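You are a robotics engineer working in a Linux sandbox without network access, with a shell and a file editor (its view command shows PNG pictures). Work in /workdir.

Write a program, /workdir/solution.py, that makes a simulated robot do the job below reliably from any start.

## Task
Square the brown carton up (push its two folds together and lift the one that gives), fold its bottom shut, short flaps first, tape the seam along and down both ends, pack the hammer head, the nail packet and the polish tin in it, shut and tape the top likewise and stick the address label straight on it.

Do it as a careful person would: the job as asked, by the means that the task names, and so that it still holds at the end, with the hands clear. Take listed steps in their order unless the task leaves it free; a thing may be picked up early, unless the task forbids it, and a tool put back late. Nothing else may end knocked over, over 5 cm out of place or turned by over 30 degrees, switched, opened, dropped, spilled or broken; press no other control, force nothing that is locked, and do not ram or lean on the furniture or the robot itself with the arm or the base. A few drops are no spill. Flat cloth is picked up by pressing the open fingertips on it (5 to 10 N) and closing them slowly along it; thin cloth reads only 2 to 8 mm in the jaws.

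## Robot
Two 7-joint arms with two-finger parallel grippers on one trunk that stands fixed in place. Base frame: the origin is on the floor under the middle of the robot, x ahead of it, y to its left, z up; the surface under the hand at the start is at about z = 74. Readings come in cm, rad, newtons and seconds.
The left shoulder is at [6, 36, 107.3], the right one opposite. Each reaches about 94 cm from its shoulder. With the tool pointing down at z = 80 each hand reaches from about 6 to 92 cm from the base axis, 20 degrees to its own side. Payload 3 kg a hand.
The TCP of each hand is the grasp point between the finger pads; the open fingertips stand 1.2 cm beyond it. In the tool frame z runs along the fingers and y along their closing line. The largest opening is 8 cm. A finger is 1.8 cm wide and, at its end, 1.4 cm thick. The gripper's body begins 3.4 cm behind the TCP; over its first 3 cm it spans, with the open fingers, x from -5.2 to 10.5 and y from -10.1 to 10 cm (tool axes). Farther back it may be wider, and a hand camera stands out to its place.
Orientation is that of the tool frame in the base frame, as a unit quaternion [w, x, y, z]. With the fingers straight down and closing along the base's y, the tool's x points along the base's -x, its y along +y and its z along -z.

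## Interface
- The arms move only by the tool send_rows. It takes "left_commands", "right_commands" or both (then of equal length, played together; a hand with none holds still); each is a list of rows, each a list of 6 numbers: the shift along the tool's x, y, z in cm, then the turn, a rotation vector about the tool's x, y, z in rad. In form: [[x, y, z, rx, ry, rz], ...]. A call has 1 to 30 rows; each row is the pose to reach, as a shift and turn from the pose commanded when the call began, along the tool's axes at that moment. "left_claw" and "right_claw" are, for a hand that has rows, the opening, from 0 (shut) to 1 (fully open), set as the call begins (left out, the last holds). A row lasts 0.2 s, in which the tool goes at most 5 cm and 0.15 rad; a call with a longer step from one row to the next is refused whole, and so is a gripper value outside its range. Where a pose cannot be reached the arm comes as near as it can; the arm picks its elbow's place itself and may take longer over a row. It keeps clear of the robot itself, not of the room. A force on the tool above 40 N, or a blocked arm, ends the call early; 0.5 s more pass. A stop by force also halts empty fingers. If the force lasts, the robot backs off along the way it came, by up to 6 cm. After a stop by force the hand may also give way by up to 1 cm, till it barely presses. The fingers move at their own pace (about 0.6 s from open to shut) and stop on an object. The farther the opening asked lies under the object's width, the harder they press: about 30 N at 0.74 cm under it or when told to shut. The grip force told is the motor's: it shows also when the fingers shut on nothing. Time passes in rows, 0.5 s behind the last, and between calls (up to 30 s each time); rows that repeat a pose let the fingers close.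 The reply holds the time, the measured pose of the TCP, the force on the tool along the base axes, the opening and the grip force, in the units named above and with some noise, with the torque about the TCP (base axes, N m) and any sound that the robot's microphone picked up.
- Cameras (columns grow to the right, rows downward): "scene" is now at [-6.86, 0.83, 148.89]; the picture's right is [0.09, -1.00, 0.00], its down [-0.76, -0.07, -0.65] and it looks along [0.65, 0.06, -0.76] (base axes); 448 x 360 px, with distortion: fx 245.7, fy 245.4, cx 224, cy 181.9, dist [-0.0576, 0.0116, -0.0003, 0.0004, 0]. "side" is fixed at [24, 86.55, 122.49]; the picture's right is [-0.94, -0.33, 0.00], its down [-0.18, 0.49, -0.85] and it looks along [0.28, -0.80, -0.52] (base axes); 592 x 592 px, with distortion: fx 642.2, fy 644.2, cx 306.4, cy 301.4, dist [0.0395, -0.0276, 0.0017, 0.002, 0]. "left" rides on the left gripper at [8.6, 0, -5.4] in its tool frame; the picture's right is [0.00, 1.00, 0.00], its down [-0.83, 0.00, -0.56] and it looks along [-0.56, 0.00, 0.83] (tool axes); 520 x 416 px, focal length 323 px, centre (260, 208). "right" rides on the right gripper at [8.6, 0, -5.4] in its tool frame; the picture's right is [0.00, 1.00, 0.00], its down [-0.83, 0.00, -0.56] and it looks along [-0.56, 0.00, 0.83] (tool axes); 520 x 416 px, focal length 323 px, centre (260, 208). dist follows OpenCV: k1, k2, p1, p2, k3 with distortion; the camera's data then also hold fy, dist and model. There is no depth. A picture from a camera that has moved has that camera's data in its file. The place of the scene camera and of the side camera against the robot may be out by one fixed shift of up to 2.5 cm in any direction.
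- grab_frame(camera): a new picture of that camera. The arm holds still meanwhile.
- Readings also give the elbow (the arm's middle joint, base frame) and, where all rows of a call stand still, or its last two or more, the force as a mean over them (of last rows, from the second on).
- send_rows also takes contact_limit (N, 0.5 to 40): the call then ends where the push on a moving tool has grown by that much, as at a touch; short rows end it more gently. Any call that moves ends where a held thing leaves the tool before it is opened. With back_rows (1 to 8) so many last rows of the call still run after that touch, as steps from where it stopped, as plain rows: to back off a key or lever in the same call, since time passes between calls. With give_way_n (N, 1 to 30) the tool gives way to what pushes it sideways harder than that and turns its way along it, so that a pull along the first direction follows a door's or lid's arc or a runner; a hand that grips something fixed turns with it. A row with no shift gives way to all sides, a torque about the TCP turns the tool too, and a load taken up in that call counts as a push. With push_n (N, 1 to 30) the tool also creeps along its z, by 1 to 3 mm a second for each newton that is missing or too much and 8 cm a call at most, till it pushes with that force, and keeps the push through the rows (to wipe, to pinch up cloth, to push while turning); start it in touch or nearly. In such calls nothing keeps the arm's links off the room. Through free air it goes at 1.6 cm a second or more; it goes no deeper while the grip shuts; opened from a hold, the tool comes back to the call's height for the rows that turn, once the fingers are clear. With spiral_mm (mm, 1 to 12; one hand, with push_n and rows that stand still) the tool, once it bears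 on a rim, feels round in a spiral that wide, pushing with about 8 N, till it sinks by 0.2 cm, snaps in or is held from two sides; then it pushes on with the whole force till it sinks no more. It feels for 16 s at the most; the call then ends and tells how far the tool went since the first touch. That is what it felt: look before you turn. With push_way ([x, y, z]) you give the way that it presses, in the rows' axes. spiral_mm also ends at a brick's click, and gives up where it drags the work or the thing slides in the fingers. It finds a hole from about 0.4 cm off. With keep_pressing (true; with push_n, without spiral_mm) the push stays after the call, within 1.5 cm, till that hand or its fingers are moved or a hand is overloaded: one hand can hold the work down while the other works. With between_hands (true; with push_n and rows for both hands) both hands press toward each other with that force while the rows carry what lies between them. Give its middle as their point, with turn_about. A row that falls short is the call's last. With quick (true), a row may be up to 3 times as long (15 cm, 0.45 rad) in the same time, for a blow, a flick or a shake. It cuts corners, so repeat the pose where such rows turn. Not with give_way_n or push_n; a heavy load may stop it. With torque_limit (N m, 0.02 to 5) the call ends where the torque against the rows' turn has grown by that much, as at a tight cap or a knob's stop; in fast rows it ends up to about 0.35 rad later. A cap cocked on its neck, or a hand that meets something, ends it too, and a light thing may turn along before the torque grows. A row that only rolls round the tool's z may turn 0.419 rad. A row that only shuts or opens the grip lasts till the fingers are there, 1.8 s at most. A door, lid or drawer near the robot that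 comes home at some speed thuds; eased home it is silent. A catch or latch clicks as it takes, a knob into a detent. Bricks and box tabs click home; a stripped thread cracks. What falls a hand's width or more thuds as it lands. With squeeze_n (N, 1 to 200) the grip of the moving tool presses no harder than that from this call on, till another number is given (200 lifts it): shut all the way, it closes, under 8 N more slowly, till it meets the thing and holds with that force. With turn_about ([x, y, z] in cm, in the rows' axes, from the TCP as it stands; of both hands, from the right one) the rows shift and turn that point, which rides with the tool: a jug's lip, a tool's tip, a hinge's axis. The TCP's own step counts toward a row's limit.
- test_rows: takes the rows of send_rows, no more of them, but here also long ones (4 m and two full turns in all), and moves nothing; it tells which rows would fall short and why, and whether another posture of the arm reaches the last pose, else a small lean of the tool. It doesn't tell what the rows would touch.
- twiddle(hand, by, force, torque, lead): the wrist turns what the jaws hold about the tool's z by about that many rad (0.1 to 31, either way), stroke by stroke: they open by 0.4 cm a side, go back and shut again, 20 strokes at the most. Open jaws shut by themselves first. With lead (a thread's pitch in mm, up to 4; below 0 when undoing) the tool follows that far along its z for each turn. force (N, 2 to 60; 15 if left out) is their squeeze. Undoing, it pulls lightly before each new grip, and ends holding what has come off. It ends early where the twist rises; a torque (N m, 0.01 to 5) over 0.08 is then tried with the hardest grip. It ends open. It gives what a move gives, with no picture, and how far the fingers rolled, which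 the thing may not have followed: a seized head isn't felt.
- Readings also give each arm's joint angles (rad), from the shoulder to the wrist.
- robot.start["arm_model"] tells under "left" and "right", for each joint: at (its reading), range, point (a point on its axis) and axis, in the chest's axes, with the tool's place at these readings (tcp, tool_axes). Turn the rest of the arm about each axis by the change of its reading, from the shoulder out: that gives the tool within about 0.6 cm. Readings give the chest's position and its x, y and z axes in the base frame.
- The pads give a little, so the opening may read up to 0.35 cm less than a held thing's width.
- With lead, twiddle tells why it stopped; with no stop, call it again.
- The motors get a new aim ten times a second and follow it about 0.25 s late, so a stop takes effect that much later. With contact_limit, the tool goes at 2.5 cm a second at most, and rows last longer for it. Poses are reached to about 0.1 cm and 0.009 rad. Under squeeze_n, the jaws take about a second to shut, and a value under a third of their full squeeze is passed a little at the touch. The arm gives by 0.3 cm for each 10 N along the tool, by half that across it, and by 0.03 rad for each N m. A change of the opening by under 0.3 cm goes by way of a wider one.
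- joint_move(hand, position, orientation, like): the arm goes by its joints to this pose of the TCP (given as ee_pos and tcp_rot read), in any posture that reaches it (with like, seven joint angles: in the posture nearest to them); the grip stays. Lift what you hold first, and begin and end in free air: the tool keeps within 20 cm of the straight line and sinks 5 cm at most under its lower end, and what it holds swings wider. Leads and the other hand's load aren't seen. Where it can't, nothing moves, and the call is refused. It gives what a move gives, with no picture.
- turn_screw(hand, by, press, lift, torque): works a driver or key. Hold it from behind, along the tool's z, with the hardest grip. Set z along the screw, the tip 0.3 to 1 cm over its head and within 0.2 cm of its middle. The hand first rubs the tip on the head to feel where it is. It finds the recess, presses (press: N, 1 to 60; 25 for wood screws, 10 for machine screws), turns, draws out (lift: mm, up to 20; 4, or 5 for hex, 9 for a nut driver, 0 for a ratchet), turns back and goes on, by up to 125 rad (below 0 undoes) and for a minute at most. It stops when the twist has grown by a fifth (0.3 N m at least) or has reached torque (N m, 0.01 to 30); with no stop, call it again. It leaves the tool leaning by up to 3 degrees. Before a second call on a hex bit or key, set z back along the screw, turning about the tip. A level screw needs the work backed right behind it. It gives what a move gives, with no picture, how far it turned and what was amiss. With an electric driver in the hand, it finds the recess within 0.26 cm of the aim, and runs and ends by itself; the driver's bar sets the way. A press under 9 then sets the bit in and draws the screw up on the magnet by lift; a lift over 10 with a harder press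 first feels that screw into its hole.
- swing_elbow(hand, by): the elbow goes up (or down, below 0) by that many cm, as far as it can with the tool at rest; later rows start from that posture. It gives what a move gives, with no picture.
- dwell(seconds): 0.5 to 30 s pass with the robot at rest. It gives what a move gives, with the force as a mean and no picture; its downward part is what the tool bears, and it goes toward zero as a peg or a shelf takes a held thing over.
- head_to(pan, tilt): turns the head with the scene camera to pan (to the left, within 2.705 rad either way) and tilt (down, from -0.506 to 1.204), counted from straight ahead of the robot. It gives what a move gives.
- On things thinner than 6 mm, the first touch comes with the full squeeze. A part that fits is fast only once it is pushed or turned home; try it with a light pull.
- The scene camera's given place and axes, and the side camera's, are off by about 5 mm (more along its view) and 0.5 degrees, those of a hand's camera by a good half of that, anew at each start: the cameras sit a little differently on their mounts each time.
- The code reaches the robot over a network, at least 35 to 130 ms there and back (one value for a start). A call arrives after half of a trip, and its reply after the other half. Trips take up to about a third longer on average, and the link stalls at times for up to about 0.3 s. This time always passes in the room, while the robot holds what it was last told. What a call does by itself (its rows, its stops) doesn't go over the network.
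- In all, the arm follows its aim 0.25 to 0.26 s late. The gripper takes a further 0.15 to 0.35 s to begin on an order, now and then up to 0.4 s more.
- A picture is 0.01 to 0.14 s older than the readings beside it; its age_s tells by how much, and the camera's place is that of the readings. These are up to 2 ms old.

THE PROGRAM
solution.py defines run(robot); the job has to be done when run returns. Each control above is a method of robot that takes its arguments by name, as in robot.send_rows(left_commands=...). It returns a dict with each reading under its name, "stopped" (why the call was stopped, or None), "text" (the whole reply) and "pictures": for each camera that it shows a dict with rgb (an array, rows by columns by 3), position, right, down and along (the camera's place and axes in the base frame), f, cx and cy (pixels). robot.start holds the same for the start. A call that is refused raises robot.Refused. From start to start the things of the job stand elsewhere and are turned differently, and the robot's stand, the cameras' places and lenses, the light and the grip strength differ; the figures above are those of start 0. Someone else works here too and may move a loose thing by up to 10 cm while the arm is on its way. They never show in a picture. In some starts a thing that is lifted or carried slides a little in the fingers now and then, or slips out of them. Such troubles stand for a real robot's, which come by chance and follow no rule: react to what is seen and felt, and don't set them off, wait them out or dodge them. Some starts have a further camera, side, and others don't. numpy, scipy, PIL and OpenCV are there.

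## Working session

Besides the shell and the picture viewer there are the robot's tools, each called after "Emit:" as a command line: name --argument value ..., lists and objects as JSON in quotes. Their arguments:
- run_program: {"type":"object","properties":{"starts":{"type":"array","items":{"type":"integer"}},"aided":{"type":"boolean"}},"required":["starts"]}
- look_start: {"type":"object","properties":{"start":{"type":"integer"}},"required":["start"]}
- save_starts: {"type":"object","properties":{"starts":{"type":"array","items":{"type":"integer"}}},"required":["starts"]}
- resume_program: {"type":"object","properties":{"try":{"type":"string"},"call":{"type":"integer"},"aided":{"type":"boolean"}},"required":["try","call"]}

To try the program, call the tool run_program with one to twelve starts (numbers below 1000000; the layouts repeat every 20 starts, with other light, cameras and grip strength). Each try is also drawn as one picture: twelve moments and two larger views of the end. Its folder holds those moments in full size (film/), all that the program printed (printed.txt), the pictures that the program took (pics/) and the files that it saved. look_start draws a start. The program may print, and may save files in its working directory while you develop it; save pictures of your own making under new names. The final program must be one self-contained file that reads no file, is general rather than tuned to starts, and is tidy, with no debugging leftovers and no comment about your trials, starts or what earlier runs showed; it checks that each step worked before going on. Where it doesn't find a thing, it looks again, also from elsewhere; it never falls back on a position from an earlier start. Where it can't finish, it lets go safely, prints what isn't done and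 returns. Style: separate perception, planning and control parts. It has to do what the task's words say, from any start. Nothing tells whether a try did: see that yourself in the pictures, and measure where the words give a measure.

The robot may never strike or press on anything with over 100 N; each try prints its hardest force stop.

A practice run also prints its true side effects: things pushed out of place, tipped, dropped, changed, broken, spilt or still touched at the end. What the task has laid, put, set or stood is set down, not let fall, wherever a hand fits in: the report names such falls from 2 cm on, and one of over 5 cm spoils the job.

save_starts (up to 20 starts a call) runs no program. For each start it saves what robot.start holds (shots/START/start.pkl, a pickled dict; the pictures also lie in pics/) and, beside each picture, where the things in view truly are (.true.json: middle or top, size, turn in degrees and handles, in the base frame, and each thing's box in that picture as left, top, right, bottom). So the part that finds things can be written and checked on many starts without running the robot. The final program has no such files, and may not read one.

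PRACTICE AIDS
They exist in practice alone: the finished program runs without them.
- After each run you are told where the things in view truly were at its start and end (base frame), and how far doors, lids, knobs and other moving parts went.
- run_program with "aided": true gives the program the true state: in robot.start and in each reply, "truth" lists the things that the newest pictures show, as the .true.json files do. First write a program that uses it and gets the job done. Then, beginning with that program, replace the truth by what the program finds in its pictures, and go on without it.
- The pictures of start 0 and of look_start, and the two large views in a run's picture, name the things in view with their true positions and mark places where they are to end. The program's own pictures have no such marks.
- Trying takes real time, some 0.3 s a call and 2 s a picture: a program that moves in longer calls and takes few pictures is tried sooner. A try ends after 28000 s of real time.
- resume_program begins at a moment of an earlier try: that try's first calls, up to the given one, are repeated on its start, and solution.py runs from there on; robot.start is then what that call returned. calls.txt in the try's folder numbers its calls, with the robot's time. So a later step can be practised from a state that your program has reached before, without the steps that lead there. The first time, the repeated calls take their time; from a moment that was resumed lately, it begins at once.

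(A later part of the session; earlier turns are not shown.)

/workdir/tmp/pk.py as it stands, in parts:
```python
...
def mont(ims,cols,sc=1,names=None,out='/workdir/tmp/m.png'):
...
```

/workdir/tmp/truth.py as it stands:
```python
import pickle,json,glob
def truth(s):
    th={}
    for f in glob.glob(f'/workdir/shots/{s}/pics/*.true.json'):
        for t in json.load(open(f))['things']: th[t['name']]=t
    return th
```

```bash
cd /workdir; ls runs/056_start0 runs/056_start0/pics runs/056_start0/film; cat tmp/pk.py; cat tmp/lib.py | head -60
```

```text
runs/056_start0:
calls.txt
film
film.png
log.txt
pics
printed.txt
shots.pkl
solution.py

runs/056_start0/film:
00_0s.png
01_6s.png
02_28s.png
03_28s.png
04_34s.png
05_42s.png
06_46s.png
07_51s.png
08_61s.png
09_61s.png
10_61s.png
11_65s.png

runs/056_start0/pics:
000_left.json
000_left.png
000_right.json
000_right.png
000_scene.json
000_scene.png
000_side.json
000_side.png
002_left.json
002_left.png
003_right.json
003_right.png
006_left.json
006_left.png
007_right.json
007_right.png
009_left.json
009_left.png
010_right.json
010_right.png
013_right.json
013_right.png
022_scene.json
022_scene.png
030_scene.json
030_scene.png
import pickle,glob,cv2,numpy as np,sys,json,os
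def load(f):
    d=json.load(open(f[:-4]+'.json')); d={k:np.array(v) if isinstance(v,list) else v for k,v in d.items()}; d['rgb']=cv2.imread(f)[...,::-1].copy(); d['name']=f; d['cam']=f[:-4].split('_')[-1]; return d
def pics(run):
    """hand-camera pictures of a run in order; with stage/truth when the harness saved them"""
    r=glob.glob('/workdir/runs/%s*'%run)[0]
    P=[load(f) for f in sorted(glob.glob(r+'/pics/*.png'),key=lambda f:(int(f.split('/')[-1].split('_')[0]),f)) if 'left' in f or 'right' in f]
    if os.path.exists(r+'/shots.pkl'):
        M=pickle.load(open(r+'/shots.pkl','rb'))
        for p,m in zip(P[::-1],M[::-1]): p.update(m)
    return P
def mont(ims,cols,sc=1,names=None,out='/workdir/tmp/m.png'):
    h=max(i.shape[0] for i in ims); w=max(i.shape[1] for i in ims); T=[]
    for k,i in enumerate(ims):
        t=np.zeros((h,w,3),np.uint8); t[:i.shape[0],:i.shape[1]]=i[...,::-1] if i.ndim==3 else i[...,None]
        t=cv2.resize(t,None,fx=sc,fy=sc,interpolation=cv2.INTER_CUBIC if sc>1 else cv2.INTER_AREA)
        if names: cv2.putText(t,names[k],(3,14),0,0.45,(0,255,255),1)
        T.append(t)
    while len(T)%cols: T.append(T[0]*0)
    cv2.imwrite(out,np.vstack([np.hstack(T[i:i+cols]) for i in range(0,len(T),cols)]))
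def show(P,cols,sc): mont([p['rgb'] for p in P],cols,sc,['%s %s %s'%(p['name'].split('/')[-3][:3],p.get('call',p['name'].split('/')[-1][:-4]),p.get('stage','')) for p in P])
import sys,time,pickle,glob,os; sys.path.insert(0,'/workdir/tmp')
from pk import *
from truth import truth
exec(''.join(open(f).read() for f in sorted(glob.glob('/workdir/src/[a-f]_*.py'))))
np.set_printoptions(precision=2,suppress=True,linewidth=200)
def prep(P,n=8):
    V=[View.of(p['cam'],p) for p in P]; C=Cameras(V[:n],74.0); return [C.develop(v) for v in V]
def draw(v,parts,im=None,col=(0,255,0)):
    im=v.rgb.copy() if im is None else im
    c,_=cv2.findContours(silhouette(v,parts),cv2.RETR_LIST,cv2.CHAIN_APPROX_NONE); cv2.drawContours(im,c,-1,col,1); return im
def fs(f): return 'None' if f is None else '(%.1f,%.1f,%.1f)'%(*f.origin[:2],f.yaw)
_d=open('/workdir/src/dev.py').read(); exec(_d[_d.index('THINGS ='):_d.index('def fs')]); exec(_d[_d.index('def unpack_state'):_d.index('class DevHands')])
class _J: pass
def state_of(p):
    j=_J(); unpack_state(j,p['state']); return j
def views_of(run,*calls):
    P=[p for p in pics(run) if p.get('call') in calls]; j=state_of(P[0]); return j,[j.cameras.develop(View.of(p['cam'],p)) for p in P],P
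```

```bash
cd /workdir; python - <<'E'
import sys; sys.path.insert(0,'tmp')
from pk import *
ims=[cv2.imread(f)[...,::-1] for f in ['runs/056_start0/film/11_65s.png','runs/056_start0/film/07_51s.png','runs/056_start0/pics/013_right.png','runs/056_start0/pics/030_scene.png']]
print([i.shape for i in ims])
mont(ims,2,1.3)
E
```

```text
[(400, 640, 3), (400, 640, 3), (416, 520, 3), (360, 448, 3)]
```

View /workdir/tmp/m.png

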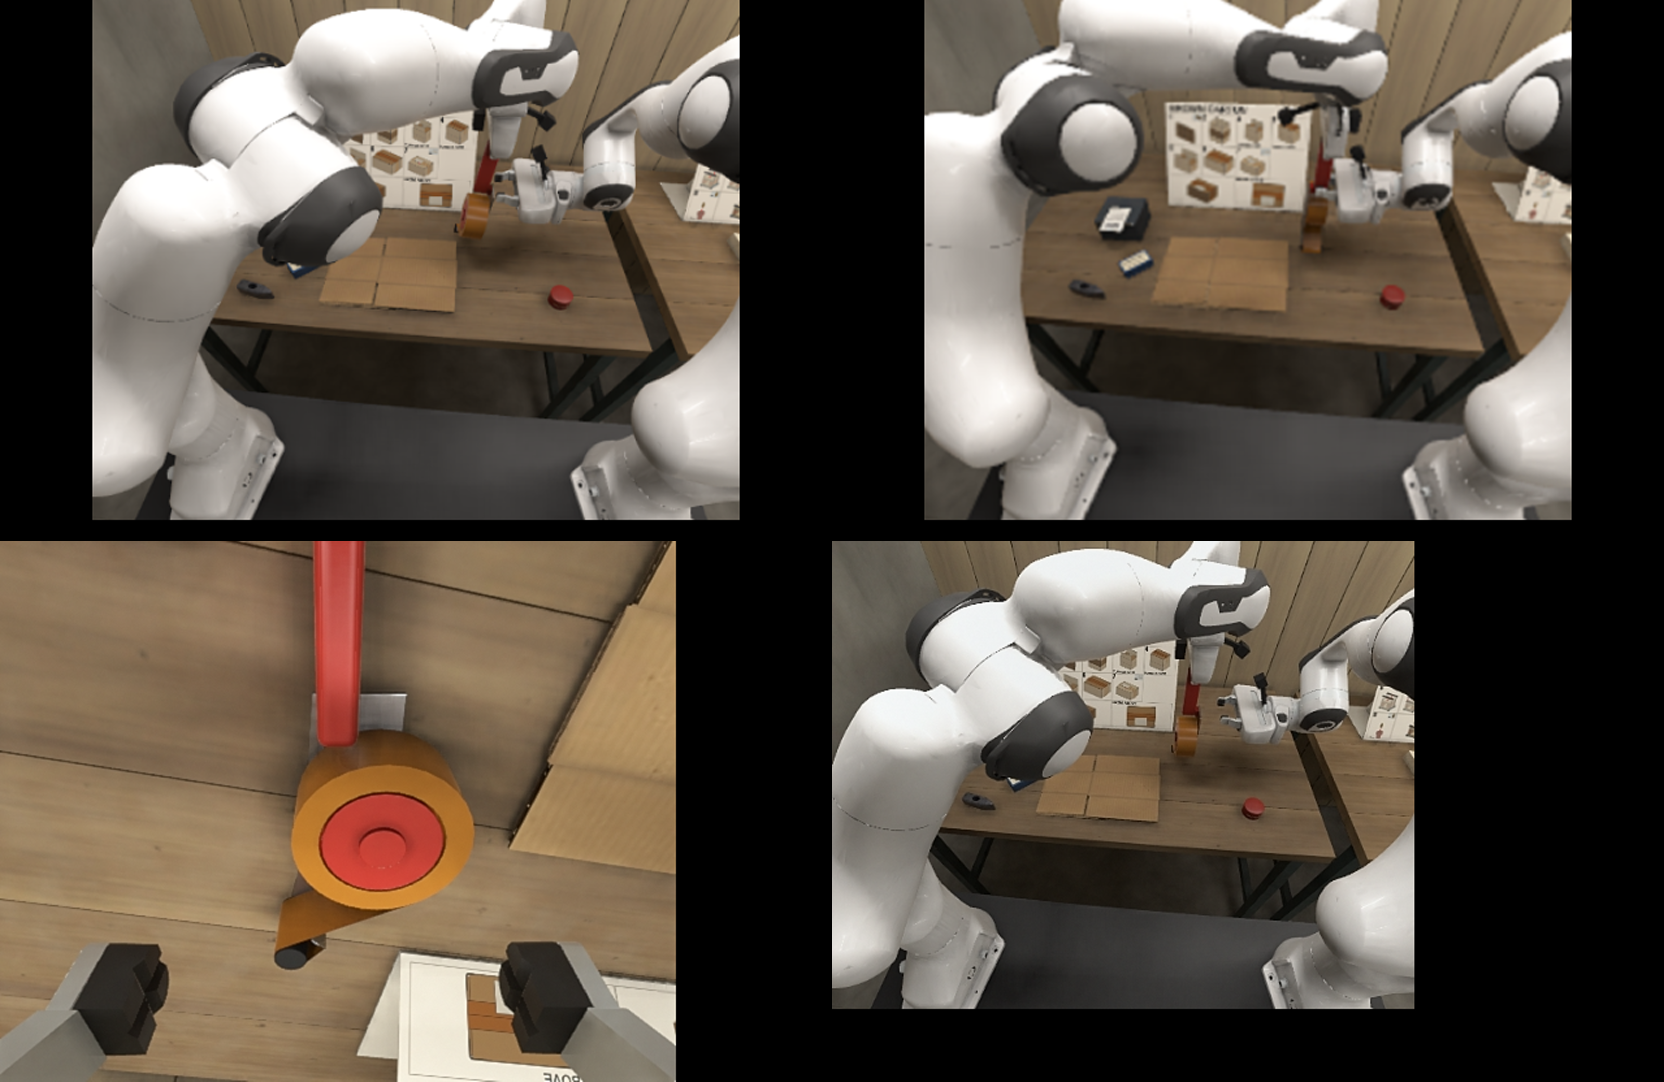

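```bash
cd /workdir; grep -c . runs/05[345]*/log.txt | tr '\n' ' '; echo; grep -H "left the tool\|thud\|TROUBLE" runs/05[345]*/log.txt | cut -c1-260
```

```text
runs/053_start3/log.txt:64 runs/054_start20/log.txt:519 runs/054_start21/log.txt:415 runs/054_start22/log.txt:401 runs/054_start24/log.txt:407 runs/054_start26/log.txt:394 runs/054_start27/log.txt:120 runs/054_start28/log.txt:319 runs/054_start29/log.txt:496 runs/055_start23/log.txt:522 runs/055_start25/log.txt:477 runs/055_start30/log.txt:209 runs/055_start31/log.txt:373 runs/055_start32/log.txt:90 runs/055_start33/log.txt:249 runs/055_start34/log.txt:475 runs/055_start35/log.txt:171 runs/055_start36/log.txt:474 runs/055_start37/log.txt:403 runs/055_start38/log.txt:52 runs/055_start39/log.txt:437 
runs/054_start20/log.txt:   TROUBLE the tape gun does not stay in one place ['run_gun', 'approach']
runs/054_start20/log.txt:   TROUBLE the tape gun does not stay in one place ['run_gun', 'approach']
runs/054_start20/log.txt:   TROUBLE the tape gun does not stay in one place ['run_gun', 'approach']
runs/054_start26/log.txt:   TROUBLE the right hand fell short ['shut_and_tape', 'shut_long_flaps', 'fold_long_flaps', 'travel', 'move', 'move']
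runs/054_start26/log.txt:   TROUBLE the tape gun does not stay in one place ['run_gun', 'approach']
runs/054_start26/log.txt:   TROUBLE the tape gun does not stay in one place ['run_gun', 'approach']
runs/054_start26/log.txt:   TROUBLE the tape gun does not stay in one place ['run_gun', 'approach']
runs/054_start27/log.txt:   TROUBLE the left hand fell short ['spin', 'look_at_carton', 'look_at_carton', 'look_out', 'travel', 'move', 'move']
runs/054_start27/log.txt:   TROUBLE the left hand fell short ['recover', 'look_at_carton', 'look_at_carton', 'look_out', 'travel', 'move', 'move']
runs/054_start27/log.txt:   TROUBLE the right hand fell short ['spin', 'look_at_carton', 'look_at_carton', 'look_out', 'travel', 'move', 'move']
runs/054_start28/log.txt:   TROUBLE the fold did not give ['square_up', 'check']
runs/054_start28/log.txt:   TROUBLE the tape was not cut ['run_gun', 'tape_near_end', 'check']
runs/054_start28/log.txt:   TROUBLE the tape was not cut ['run_gun', 'tape_near_end', 'check']
runs/054_start28/log.txt:   TROUBLE the tape was not cut ['run_gun', 'tape_near_end', 'check']
runs/054_start29/log.txt:   TROUBLE a move was stopped (stopped in row 12 (left hand): the force on the tool passed its limit at 40 N (the readings are from after the stop); the commanded pose is now the measured one) ['square_up', 'move', 'move']
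runs/054_start29/log.txt:   TROUBLE the tape was not cut ['run_gun', 'tape_near_end', 'check']
runs/054_start29/log.txt:   TROUBLE the fingers met something beside the polish tin ['<lambda>', 'pack', 'take', 'check']
runs/055_start23/log.txt:   TROUBLE the short flaps did not stay folded ['fold_short_flaps', 'check']
runs/055_start23/log.txt:   TROUBLE the tape does not run along the seam and down both ends ['shut_and_tape', 'check']
runs/055_start25/log.txt:   TROUBLE a move was stopped (stopped in row 3 (left hand): the force on the tool passed its limit at 40 N (the readings are from after the stop); the commanded pose is now the measured one) ['<lambda>', 'pack', 'bring', 'clear_away',
runs/055_start25/log.txt:   TROUBLE a move was stopped (stopped in row 3 (left hand): the force on the tool passed its limit at 40 N (the readings are from after the stop); the commanded pose is now the measured one) ['<lambda>', 'pack', 'bring', 'clear_away',
runs/055_start30/log.txt:   TROUBLE a move was stopped (stopped in row 2 (left hand): the force on the tool passed its limit at 40 N (the readings are from after the stop); the commanded pose is now the measured one) ['square_up', 'lay_out', 'clear_away', 'dra
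runs/055_start30/log.txt:113 s6 send   L[-7.  1.6 17.7] F[1.2 -0. 14.4] T0.19 w6.44 R[ 7.4 -36.5 25.7] F[-0.2 0.6 2. ] T0.06 w0.00 stopped in row 8 (right hand): the held thing left the tool; the commanded pose is now the measured one ['stopped in row 8 (right
runs/055_start30/log.txt:   TROUBLE a move was stopped (stopped in row 8 (right hand): the held thing left the tool; the commanded pose is now the measured one) ['run_gun', 'shift', 'go', 'move', 'move']
runs/055_start30/log.txt:154 s6 send   L[0.1 6.2 17.7] F[1.3 -1. 15.3] T0.29 w6.42 R[ 7.5 -36.7  4.9] F[0.3 -0.  0.7] T0.05 w0.01 stopped in row 22 (right hand): the held thing left the tool; the commanded pose is now the measured one ['heard: thud', 'stopped 
runs/055_start30/log.txt:   TROUBLE a move was stopped (stopped in row 22 (right hand): the held thing left the tool; the commanded pose is now the measured one) ['run_gun', 'put_back', 'go', 'move', 'move']
runs/055_start30/log.txt:   TROUBLE the right hand fell short ['run_gun', 'tape_far_end', 'roll', 'go', 'move', 'move']
runs/055_start31/log.txt:   TROUBLE the short flaps did not stay folded ['fold_short_flaps', 'check']
runs/055_start31/log.txt:   TROUBLE the tape does not run along the seam and down both ends ['shut_and_tape', 'check']
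runs/055_start31/log.txt:   TROUBLE the tape does not run along the seam and down both ends ['shut_and_tape', 'check']
runs/055_start31/log.txt:   TROUBLE the tape does not run along the seam and down both ends ['shut_and_tape', 'check']
runs/055_start32/log.txt:   TROUBLE a move was stopped (stopped in row 2 (left hand): the force on the tool passed its limit at 40 N (the readings are from after the stop); the commanded pose is now the measured one) ['square_up', 'lay_out', 'clear_away', 'dra
runs/055_start32/log.txt:   TROUBLE a move was stopped (stopped in row 2 (left hand): the force on the tool passed its limit at 40 N (the readings are from after the stop); the commanded pose is now the measured one) ['square_up', 'lay_out', 'clear_away', 'dra
runs/055_start32/log.txt:   TROUBLE a move was stopped (stopped in row 26 (left hand): the force on the tool passed its limit at 53 N (the readings are from after the stop); the commanded pose is now the measured one) ['square_up', 'break_open', 'travel', 'mov
runs/055_start33/log.txt:   TROUBLE the short flaps did not stay folded ['fold_short_flaps', 'check']
runs/055_start33/log.txt:   TROUBLE the short flaps did not stay folded ['fold_short_flaps', 'check']
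runs/055_start33/log.txt:   TROUBLE the tape does not run along the seam and down both ends ['shut_and_tape', 'check']
runs/055_start33/log.txt:   TROUBLE a move was stopped (stopped in row 11 (left hand): the force on the tool passed its limit at 51 N (the readings are from after the stop); the commanded pose is now the measured one) ['shut_and_tape', 'shut_long_flaps', 'trav
runs/055_start34/log.txt:   TROUBLE the short flaps did not stay folded ['fold_short_flaps', 'check']
runs/055_start34/log.txt:   TROUBLE the short flaps did not stay folded ['fold_short_flaps', 'check']
runs/055_start35/log.txt:   TROUBLE the short flaps did not stay folded ['fold_short_flaps', 'check']
runs/055_start35/log.txt:   TROUBLE the short flaps did not stay folded ['fold_short_flaps', 'check']
runs/055_start35/log.txt:   TROUBLE the short flaps did not stay folded ['fold_short_flaps', 'check']
runs/055_start36/log.txt:   TROUBLE the tape does not run along the seam and down both ends ['shut_and_tape', 'check']
runs/055_start38/log.txt:   TROUBLE a move was stopped (stopped in row 2 (left hand): the force on the tool passed its limit at 40 N (the readings are from after the stop); the commanded pose is now the measured one) ['square_up', 'lay_out', 'clear_away', 'dra
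runs/055_start38/log.txt:   TROUBLE a move was stopped (stopped in row 2 (left hand): the force on the tool passed its limit at 40 N (the readings are from after the stop); the commanded pose is now the measured one) ['square_up', 'lay_out', 'clear_away', 'dra
runs/055_start38/log.txt:   TROUBLE a move was stopped (stopped in row 1 (left hand): the force on the tool passed its limit at 40 N (the readings are from after the stop); the commanded pose is now the measured one) ['recover', 'let_go', 'move', 'move']
```

```bash
cd /workdir; cat tmp/lg.sh; W=170 tmp/lg.sh 055_start30 6 14 | head -150
```

```text
#!/bin/bash
# lg.sh RUN_start from-step [to-step]
awk -v a="$2" -v b="${3:-99}" '/^== /{f=($2>=a && $2<=b)} f' /workdir/runs/$1/log.txt | grep -v ' picture ' | sed -E "s/stopped in row [0-9]+ \(([a-z])[a-z]+ hand\): the force on the tool changed[^[]*(\[[^]]*\])?/TOUCH/; s/the force on the tool passed its limit/FORCE/; s/ \(the readings are from after.*//; s/ send / /; s/  +/ /g; s/heard: //" | cut -c1-${W:-170}
== 6 shut and tape the bottom site (60.0,13.0,-2.5)
95 s6 L[1.9 11.9 24.8] F[-0.9 0.1 -0.1] T0.02 w0.98 R[ 7.6 -12.3 25.1] F[-0.3 -0.1 0.3] T0.03 w0.96 
96 s6 L[2.1 10.8 22. ] F[-0.3 -0.5 -0.2] T0.04 w0.98 R[ 7.6 -11. 21.7] F[-0.5 0.2 0.5] T0.01 w0.96 
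97 s6 c L[2.2 3.4 19.3] F[0.9 1.2 6.5] T0.11 w1.04 R[7.7 -3.6 19.6] F[3.2 -0.3 7.5] T0.06 w0.93 
98 s6 L[2.2 3.4 18.2] F[3. -3.7 6.7] T0.11 w1.03 R[7.5 -3.6 18.4] F[1.8 3.8 8.1] T0.11 w0.96 
99 s6 dwel L[2.2 3.4 18.2] F[1.3 -2.6 5.7] T0.05 w1.03 R[7.5 -3.6 18.3] F[1.5 3.4 6. ] T0.09 w0.96 
100 s6 p L[2.1 3.4 18.2] F[2.7 -2.1 5.7] T0.08 w1.03 R[7.5 -3.6 17.8] F[-0.5 2.9 11.9] T0.08 w0.96 
101 s6 L[2.1 10.3 25.1] F[0.6 0.3 -0.1] T0.03 w0.99 R[7.5 -3.7 17.8] F[0.2 -0.6 12. ] T0.06 w0.96 
102 s6 L[-7.1 5.5 25.3] F[-0.3 0.6 0.1] T0.03 w6.44 R[7.5 -3.7 17.8] F[-1.2 -0.1 11.7] T0.06 w0.96 
 near: hands 1.8 fixed 19.3
103 s6 L[-6.9 -0.1 18.2] F[-0.9 -1.1 5.9] T0.18 w6.43 R[7.5 -3.7 17.8] F[-0.1 1. 11.2] T0.08 w0.96 
 near: hands 1.9 fixed 19.5
104 s6 p L[-6.9 -0.2 17.6] F[-4.4 -0.4 17. ] T0.22 w6.43 R[7.5 -3.7 17.8] F[0.1 1.9 10.8] T0.09 w0.96 
 near: hands 2.5 fixed 22.7
105 s6 L[-6.9 -0.2 17.6] F[-4.3 -0.3 17.8] T0.24 w6.43 R[10.3 -11.7 25. ] F[0.3 -0.1 -0.6] T0.03 w0.96 
106 s6 L[-6.9 -0.2 17.6] F[-4.4 -0.8 17.9] T0.22 w6.43 R[10.1 -15.2 32.6] F[-0.6 0.2 1.2] T0.02 w7.98 
 carton (60.2,12.3,2.0) [90 90 90] true (60.0,12.6,-0.4) bbf=90 btf=1 bw=92 fbf=90 ftf=0 lbf=95 ltf=0 lw=88 rbf=94 rtf=-0 rw=88
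108 s6 L[-7. 1.5 17.6] F[-4.2 0.9 17.5] T0.22 w6.43 R[ 8.1 -36.5 19.8] F[-0.1 0.1 0.9] T0.03 w7.98 
 found tape gun (72.6,-21.7,10.4) [([72.4, -21.6], 10.0, 0)]
110 s6 L[-7. 1.5 17.6] F[-4.3 -0.4 17. ] T0.20 w6.44 R[ 7.8 -36.4 7.3] F[-0.3 -0.5 -0.4] T0.01 w4.79 
111 s6 c L[-7. 1.6 17.7] F[-2.3 -0.1 17.4] T0.20 w6.44 R[ 7.7 -36.6 2.8] F[0.3 -0.6 0. ] T0.04 w4.79 
112 s6 L[-7. 1.6 17.7] F[-1.7 -0. 18. ] T0.20 w6.44 R[ 7.7 -36.6 2.8] F[-2.4 0.5 5.7] T0.41 w2.20 
113 s6 L[-7. 1.6 17.7] F[1.2 -0. 14.4] T0.19 w6.44 R[ 7.4 -36.5 25.7] F[-0.2 0.6 2. ] T0.06 w0.00 stopped in row 8 (right hand): the held thing left the tool; the command
 TROUBLE a move was stopped (stopped in row 8 (right hand): the held thing left the tool; the commanded pose is now the measured one) ['run_gun', 'shift', 'go', 'move', '
114 s6 L[-6.9 1.6 17.7] F[1.1 -0.6 15.8] T0.13 w6.44 R[ 7.9 -15.3 32.5] F[0.4 -1. 0. ] T0.03 w7.98 
 carton (60.5,12.3,1.8) [90 90 90] true (60.0,12.7,-0.4) bbf=90 btf=1 bw=92 fbf=90 ftf=-0 lbf=95 ltf=0 lw=88 rbf=94 rtf=-0 rw=88
116 s6 L[-7.2 1.4 17.7] F[1.7 -0.7 16. ] T0.16 w6.43 R[ 7.3 -36.6 19.8] F[0.8 -0.7 0.1] T0.03 w7.98 
 found tape gun (70.5,-24.1,9.6) [([70.3, -24.0], 9.0, 0)]
118 s6 L[-7.2 1.5 17.7] F[1.7 -0.5 16.8] T0.13 w6.43 R[ 5.5 -39. 19.7] F[0.4 -1.7 0.1] T0.03 w7.98 
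 found tape gun (70.5,-24.1,8.9) [([70.3, -24.0], 9.0, 0)]
120 s6 L[-7.2 1.5 17.7] F[1. -0.4 16.5] T0.11 w6.43 R[ 5.4 -39. 7.2] F[0.2 -0.5 0.4] T0.02 w4.79 
121 s6 c L[-7.2 1.5 17.7] F[1.6 -0.5 16.5] T0.16 w6.43 R[ 5.4 -38.9 2.9] F[0.2 -0.1 -0.1] T0.01 w4.79 
122 s6 L[-7.2 1.5 17.7] F[0.7 -0.8 16.4] T0.15 w6.43 R[ 5.3 -38.9 3. ] F[0.4 -0.2 1. ] T0.38 w2.20 
123 s6 L[-7.2 1.5 17.7] F[0.2 -0.8 16. ] T0.14 w6.43 R[ 5.3 -38.9 29.3] F[0.5 0.1 -4.4] T0.27 w2.20 
124 s6 L[-7.2 1.5 17.7] F[0.5 -0.5 17.2] T0.19 w6.43 R[17.3 -0.3 29.6] F[-0.9 -0.8 -4.8] T0.09 w2.20 
125 s6 c L[-7.2 1.5 17.7] F[1.1 0.8 17.5] T0.20 w6.43 R[15.1 -0. 29.6] F[1.4 0.6 -3.5] T0.15 w2.20 TOUCH
126 s6 L[-7.2 1.5 17.7] F[-1.9 0.7 17.5] T0.14 w6.43 R[14.6 -0. 29.8] F[5. -0.1 -3.5] T0.92 w2.20 ['rip']
127 s6 L[-7.2 1.5 17.7] F[-1.7 0.1 17.7] T0.19 w6.43 R[14.7 -0. 30.9] F[6. -0.2 -4.2] T0.90 w2.20 ['rip']
128 s6 L[-7.3 1.5 17.7] F[-2.8 0.6 18.3] T0.16 w6.43 R[14.6 -0.1 32.4] F[4.5 -0.3 -4.1] T0.95 w2.20 ['rip']
129 s6 L[-7.2 1.5 17.7] F[-1.2 0.8 17.2] T0.23 w6.44 R[12.3 0. 33.9] F[4.1 -0. -4.1] T0.64 w2.21 
130 s6 L[-7.3 1.5 17.7] F[-2.6 0.9 17.8] T0.25 w6.44 R[12.1 0. 33.9] F[5.1 0.1 -5.1] T0.90 w2.21 
131 s6 L[-7.2 1.5 17.7] F[-0.7 0.2 17.3] T0.14 w6.44 R[11.6 0.1 36.3] F[0.3 1. -4.4] T0.07 w2.18 ['rip']
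132 s6 L[-7.2 1.5 17.7] F[0.5 -0.8 15.6] T0.14 w6.44 R[11.1 0. 36. ] F[-1.1 0.4 -3.9] T0.12 w2.18 
133 s6 p L[-7.2 1.5 17.7] F[0.4 0.4 16.8] T0.18 w6.44 R[11.1 0.1 35.7] F[0. 0.1 3.3] T0.22 w2.18 
134 s6 p L[-7.2 1.5 17.7] F[0.6 0.1 17.5] T0.16 w6.44 R[9.4 0. 35.7] F[0.7 -0.1 4.9] T0.16 w2.18 ['rip']
 near: hands 2.2 fixed 23.5
135 s6 p L[-7.2 1.5 17.7] F[0.3 -0.2 17.4] T0.15 w6.44 R[6.8 0.1 35.6] F[0.9 0.5 2.9] T0.09 w2.18 ['rip']
 near: hands 1.3 fixed 10.3
136 s6 L[-0. 6.1 18. ] F[-0.1 0.2 -0.3] T0.02 w6.42 R[6.8 0.1 35.6] F[0.7 -0.2 2.8] T0.22 w2.18 
137 s6 p L[0. 6.1 17.7] F[-3.7 0.4 17.1] T0.25 w6.48 
138 s6 p L[0. 6.1 17.7] F[-4.1 0.4 17.7] T0.24 w6.48 R[-5.9 -0.1 35.5] F[1.3 -0. 4. ] T0.21 w2.18 ['rip, rip, rip, rip, rip']
139 s6 p L[0. 6.1 17.7] F[-3.1 -0.6 18.5] T0.19 w6.46 R[-20.2 0. 32. ] F[0.4 0.2 2.3] T0.62 w2.18 ['rip, rip, rip']
140 s6 p L[0. 6.1 17.7] F[-3.5 1.7 17.4] T0.24 w6.46 R[-20.6 0. 31.8] F[1.3 -0. 3.2] T0.72 w2.18 ['rip']
141 s6 L[0. 6.1 17.7] F[-4. 1.2 16.7] T0.26 w6.46 R[-28.2 -0.1 24.9] F[0.7 -0.4 -4.3] T0.26 w2.18 
142 s6 L[0.1 6.1 17.7] F[-3.2 -0.3 17.7] T0.22 w6.46 R[-28.2 -0.1 24.9] F[0.1 -0.7 -4.2] T0.28 w2.18 
143 s6 c L[0.1 6. 17.7] F[-3.5 0.6 18.1] T0.23 w6.46 R[-27.2 0. 24.8] F[-0.1 0. -3.6] T0.30 w2.18 TOUCH
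144 s6 L[0.1 6. 17.7] F[-2.2 0.9 16.2] T0.22 w6.46 R[-27.2 -0. 24.7] F[-3. 0.4 -3.8] T0.59 w2.18 
145 s6 L[0.1 6. 17.7] F[-0.5 -0.1 16.8] T0.22 w6.46 R[-27.1 -0.1 24.8] F[-4. 0.1 -4.5] T0.79 w2.18 
146 s6 L[0.1 6. 17.7] F[-0.6 -0.3 15.5] T0.24 w6.46 R[-27.1 -0. 24.8] F[-4.8 0.3 -3.1] T0.77 w2.18 
147 s6 L[0.1 6. 17.7] F[-0.2 -1. 15.7] T0.27 w6.46 R[-27. -0. 25.4] F[-5.8 0.5 -4.1] T0.88 w2.18 
148 s6 L[0.1 6. 17.7] F[0.4 -0.4 15.9] T0.27 w6.46 R[-27. 0.1 23.6] F[-5.7 0.6 -3.3] T0.80 w2.18 ['rip']
149 s6 L[0.1 6. 17.7] F[-0.1 -1.2 17.3] T0.22 w6.46 R[-27. -0. 22.] F[-6. 1.3 -3.8] T0.77 w2.18 ['rip']
150 s6 L[0.2 6. 17.7] F[0.6 -0.3 18.4] T0.26 w6.45 R[-24.2 -0. 25.8] F[-3.8 0.3 -4.1] T0.81 w2.22 ['rip']
151 s6 L[0.1 6.1 17.7] F[0.6 -1.7 15.3] T0.25 w6.45 R[-21.8 -0.1 27.9] F[-0.9 0. -3.7] T0.46 w2.22 
152 s6 L[0.2 6.1 17.7] F[0.3 -0.7 19. ] T0.31 w6.45 R[-20.7 0. 28.6] F[-6.6 -0.4 -1.9] T0.95 w2.22 ['snap']
153 s6 L[0.2 6.1 17.7] F[1.8 -0.9 15.1] T0.22 w6.42 R[1.1 -4.1 38. ] F[0.6 0.2 -3.9] T0.19 w2.21 
154 s6 L[0.1 6.2 17.7] F[1.3 -1. 15.3] T0.29 w6.42 R[ 7.5 -36.7 4.9] F[0.3 -0. 0.7] T0.05 w0.01 stopped in row 22 (right hand): the held thing left the tool; the commande
 TROUBLE a move was stopped (stopped in row 22 (right hand): the held thing left the tool; the commanded pose is now the measured one) ['run_gun', 'put_back', 'go', 'move
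155 s6 L[0.1 6.2 17.7] F[0.3 1. 17.5] T0.22 w6.42 R[ 7.6 -15.4 32.8] F[1. 0.8 0. ] T0.02 w7.98 
 carton (60.7,12.6,2.4) [90 90 90] true (60.2,12.7,0.0) bbf=90 btf=1 bw=92 fbf=90 ftf=-0 lbf=95 ltf=0 lw=88 rbf=94 rtf=-0 rw=88
157 s6 L[-0. 5.9 17.7] F[1.4 0.7 16.3] T0.23 w6.42 R[ 4.5 -39.2 19.8] F[0.3 0.1 -0.4] T0.05 w7.98 
 found tape gun (75.4,-26.3,32.7) [([70.3, -24.0], 9.0, 0)]
159 s6 L[-0. 5.8 17.7] F[2.4 -0.2 16.4] T0.24 w6.42 R[10.7 -43. 19.9] F[0.4 -0.3 -0.8] T0.03 w7.98 
 found tape gun (75.4,-26.2,32.5) [([75.2, -26.2], 32.0, 0)]
161 s6 L[-0. 5.9 17.7] F[2.1 -1.1 16. ] T0.22 w6.42 R[10.7 -42.7 7.2] F[-0.3 -0.2 -0.1] T0.06 w4.74 
162 s6 c L[-0. 5.9 17.7] F[2.2 1.3 15.7] T0.24 w6.42 R[10.8 -42.8 3. ] F[-0.3 -0.2 0.1] T0.00 w4.74 
163 s6 L[-0. 5.9 17.7] F[0.9 0.3 16.2] T0.19 w6.42 R[10.8 -42.8 3. ] F[-2.1 0.8 0.9] T0.22 w2.18 
164 s6 L[-0. 5.9 17.7] F[0.6 -0.1 17.4] T0.20 w6.42 R[11. -43.1 29.1] F[0.8 0.5 -3.1] T0.30 w2.18 
165 s6 L[-0. 5.8 17.7] F[0.5 0.7 16. ] T0.21 w6.42 R[12.5 -33.5 32.1] F[0.4 -0.3 -3.8] T0.25 w2.18 ['right hand out of reach, approached as far as the arm can: row 7 (row
166 s6 L[-0. 5.8 17.7] F[0.4 0.7 16.6] T0.22 w6.42 R[12.5 -33.2 32. ] F[0. 0.6 -4.3] T0.26 w2.18 ['right hand out of reach, approached as far as the arm can: row 1 (row 1
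 TROUBLE the right hand fell short ['run_gun', 'tape_far_end', 'roll', 'go', 'move', 'move']
```

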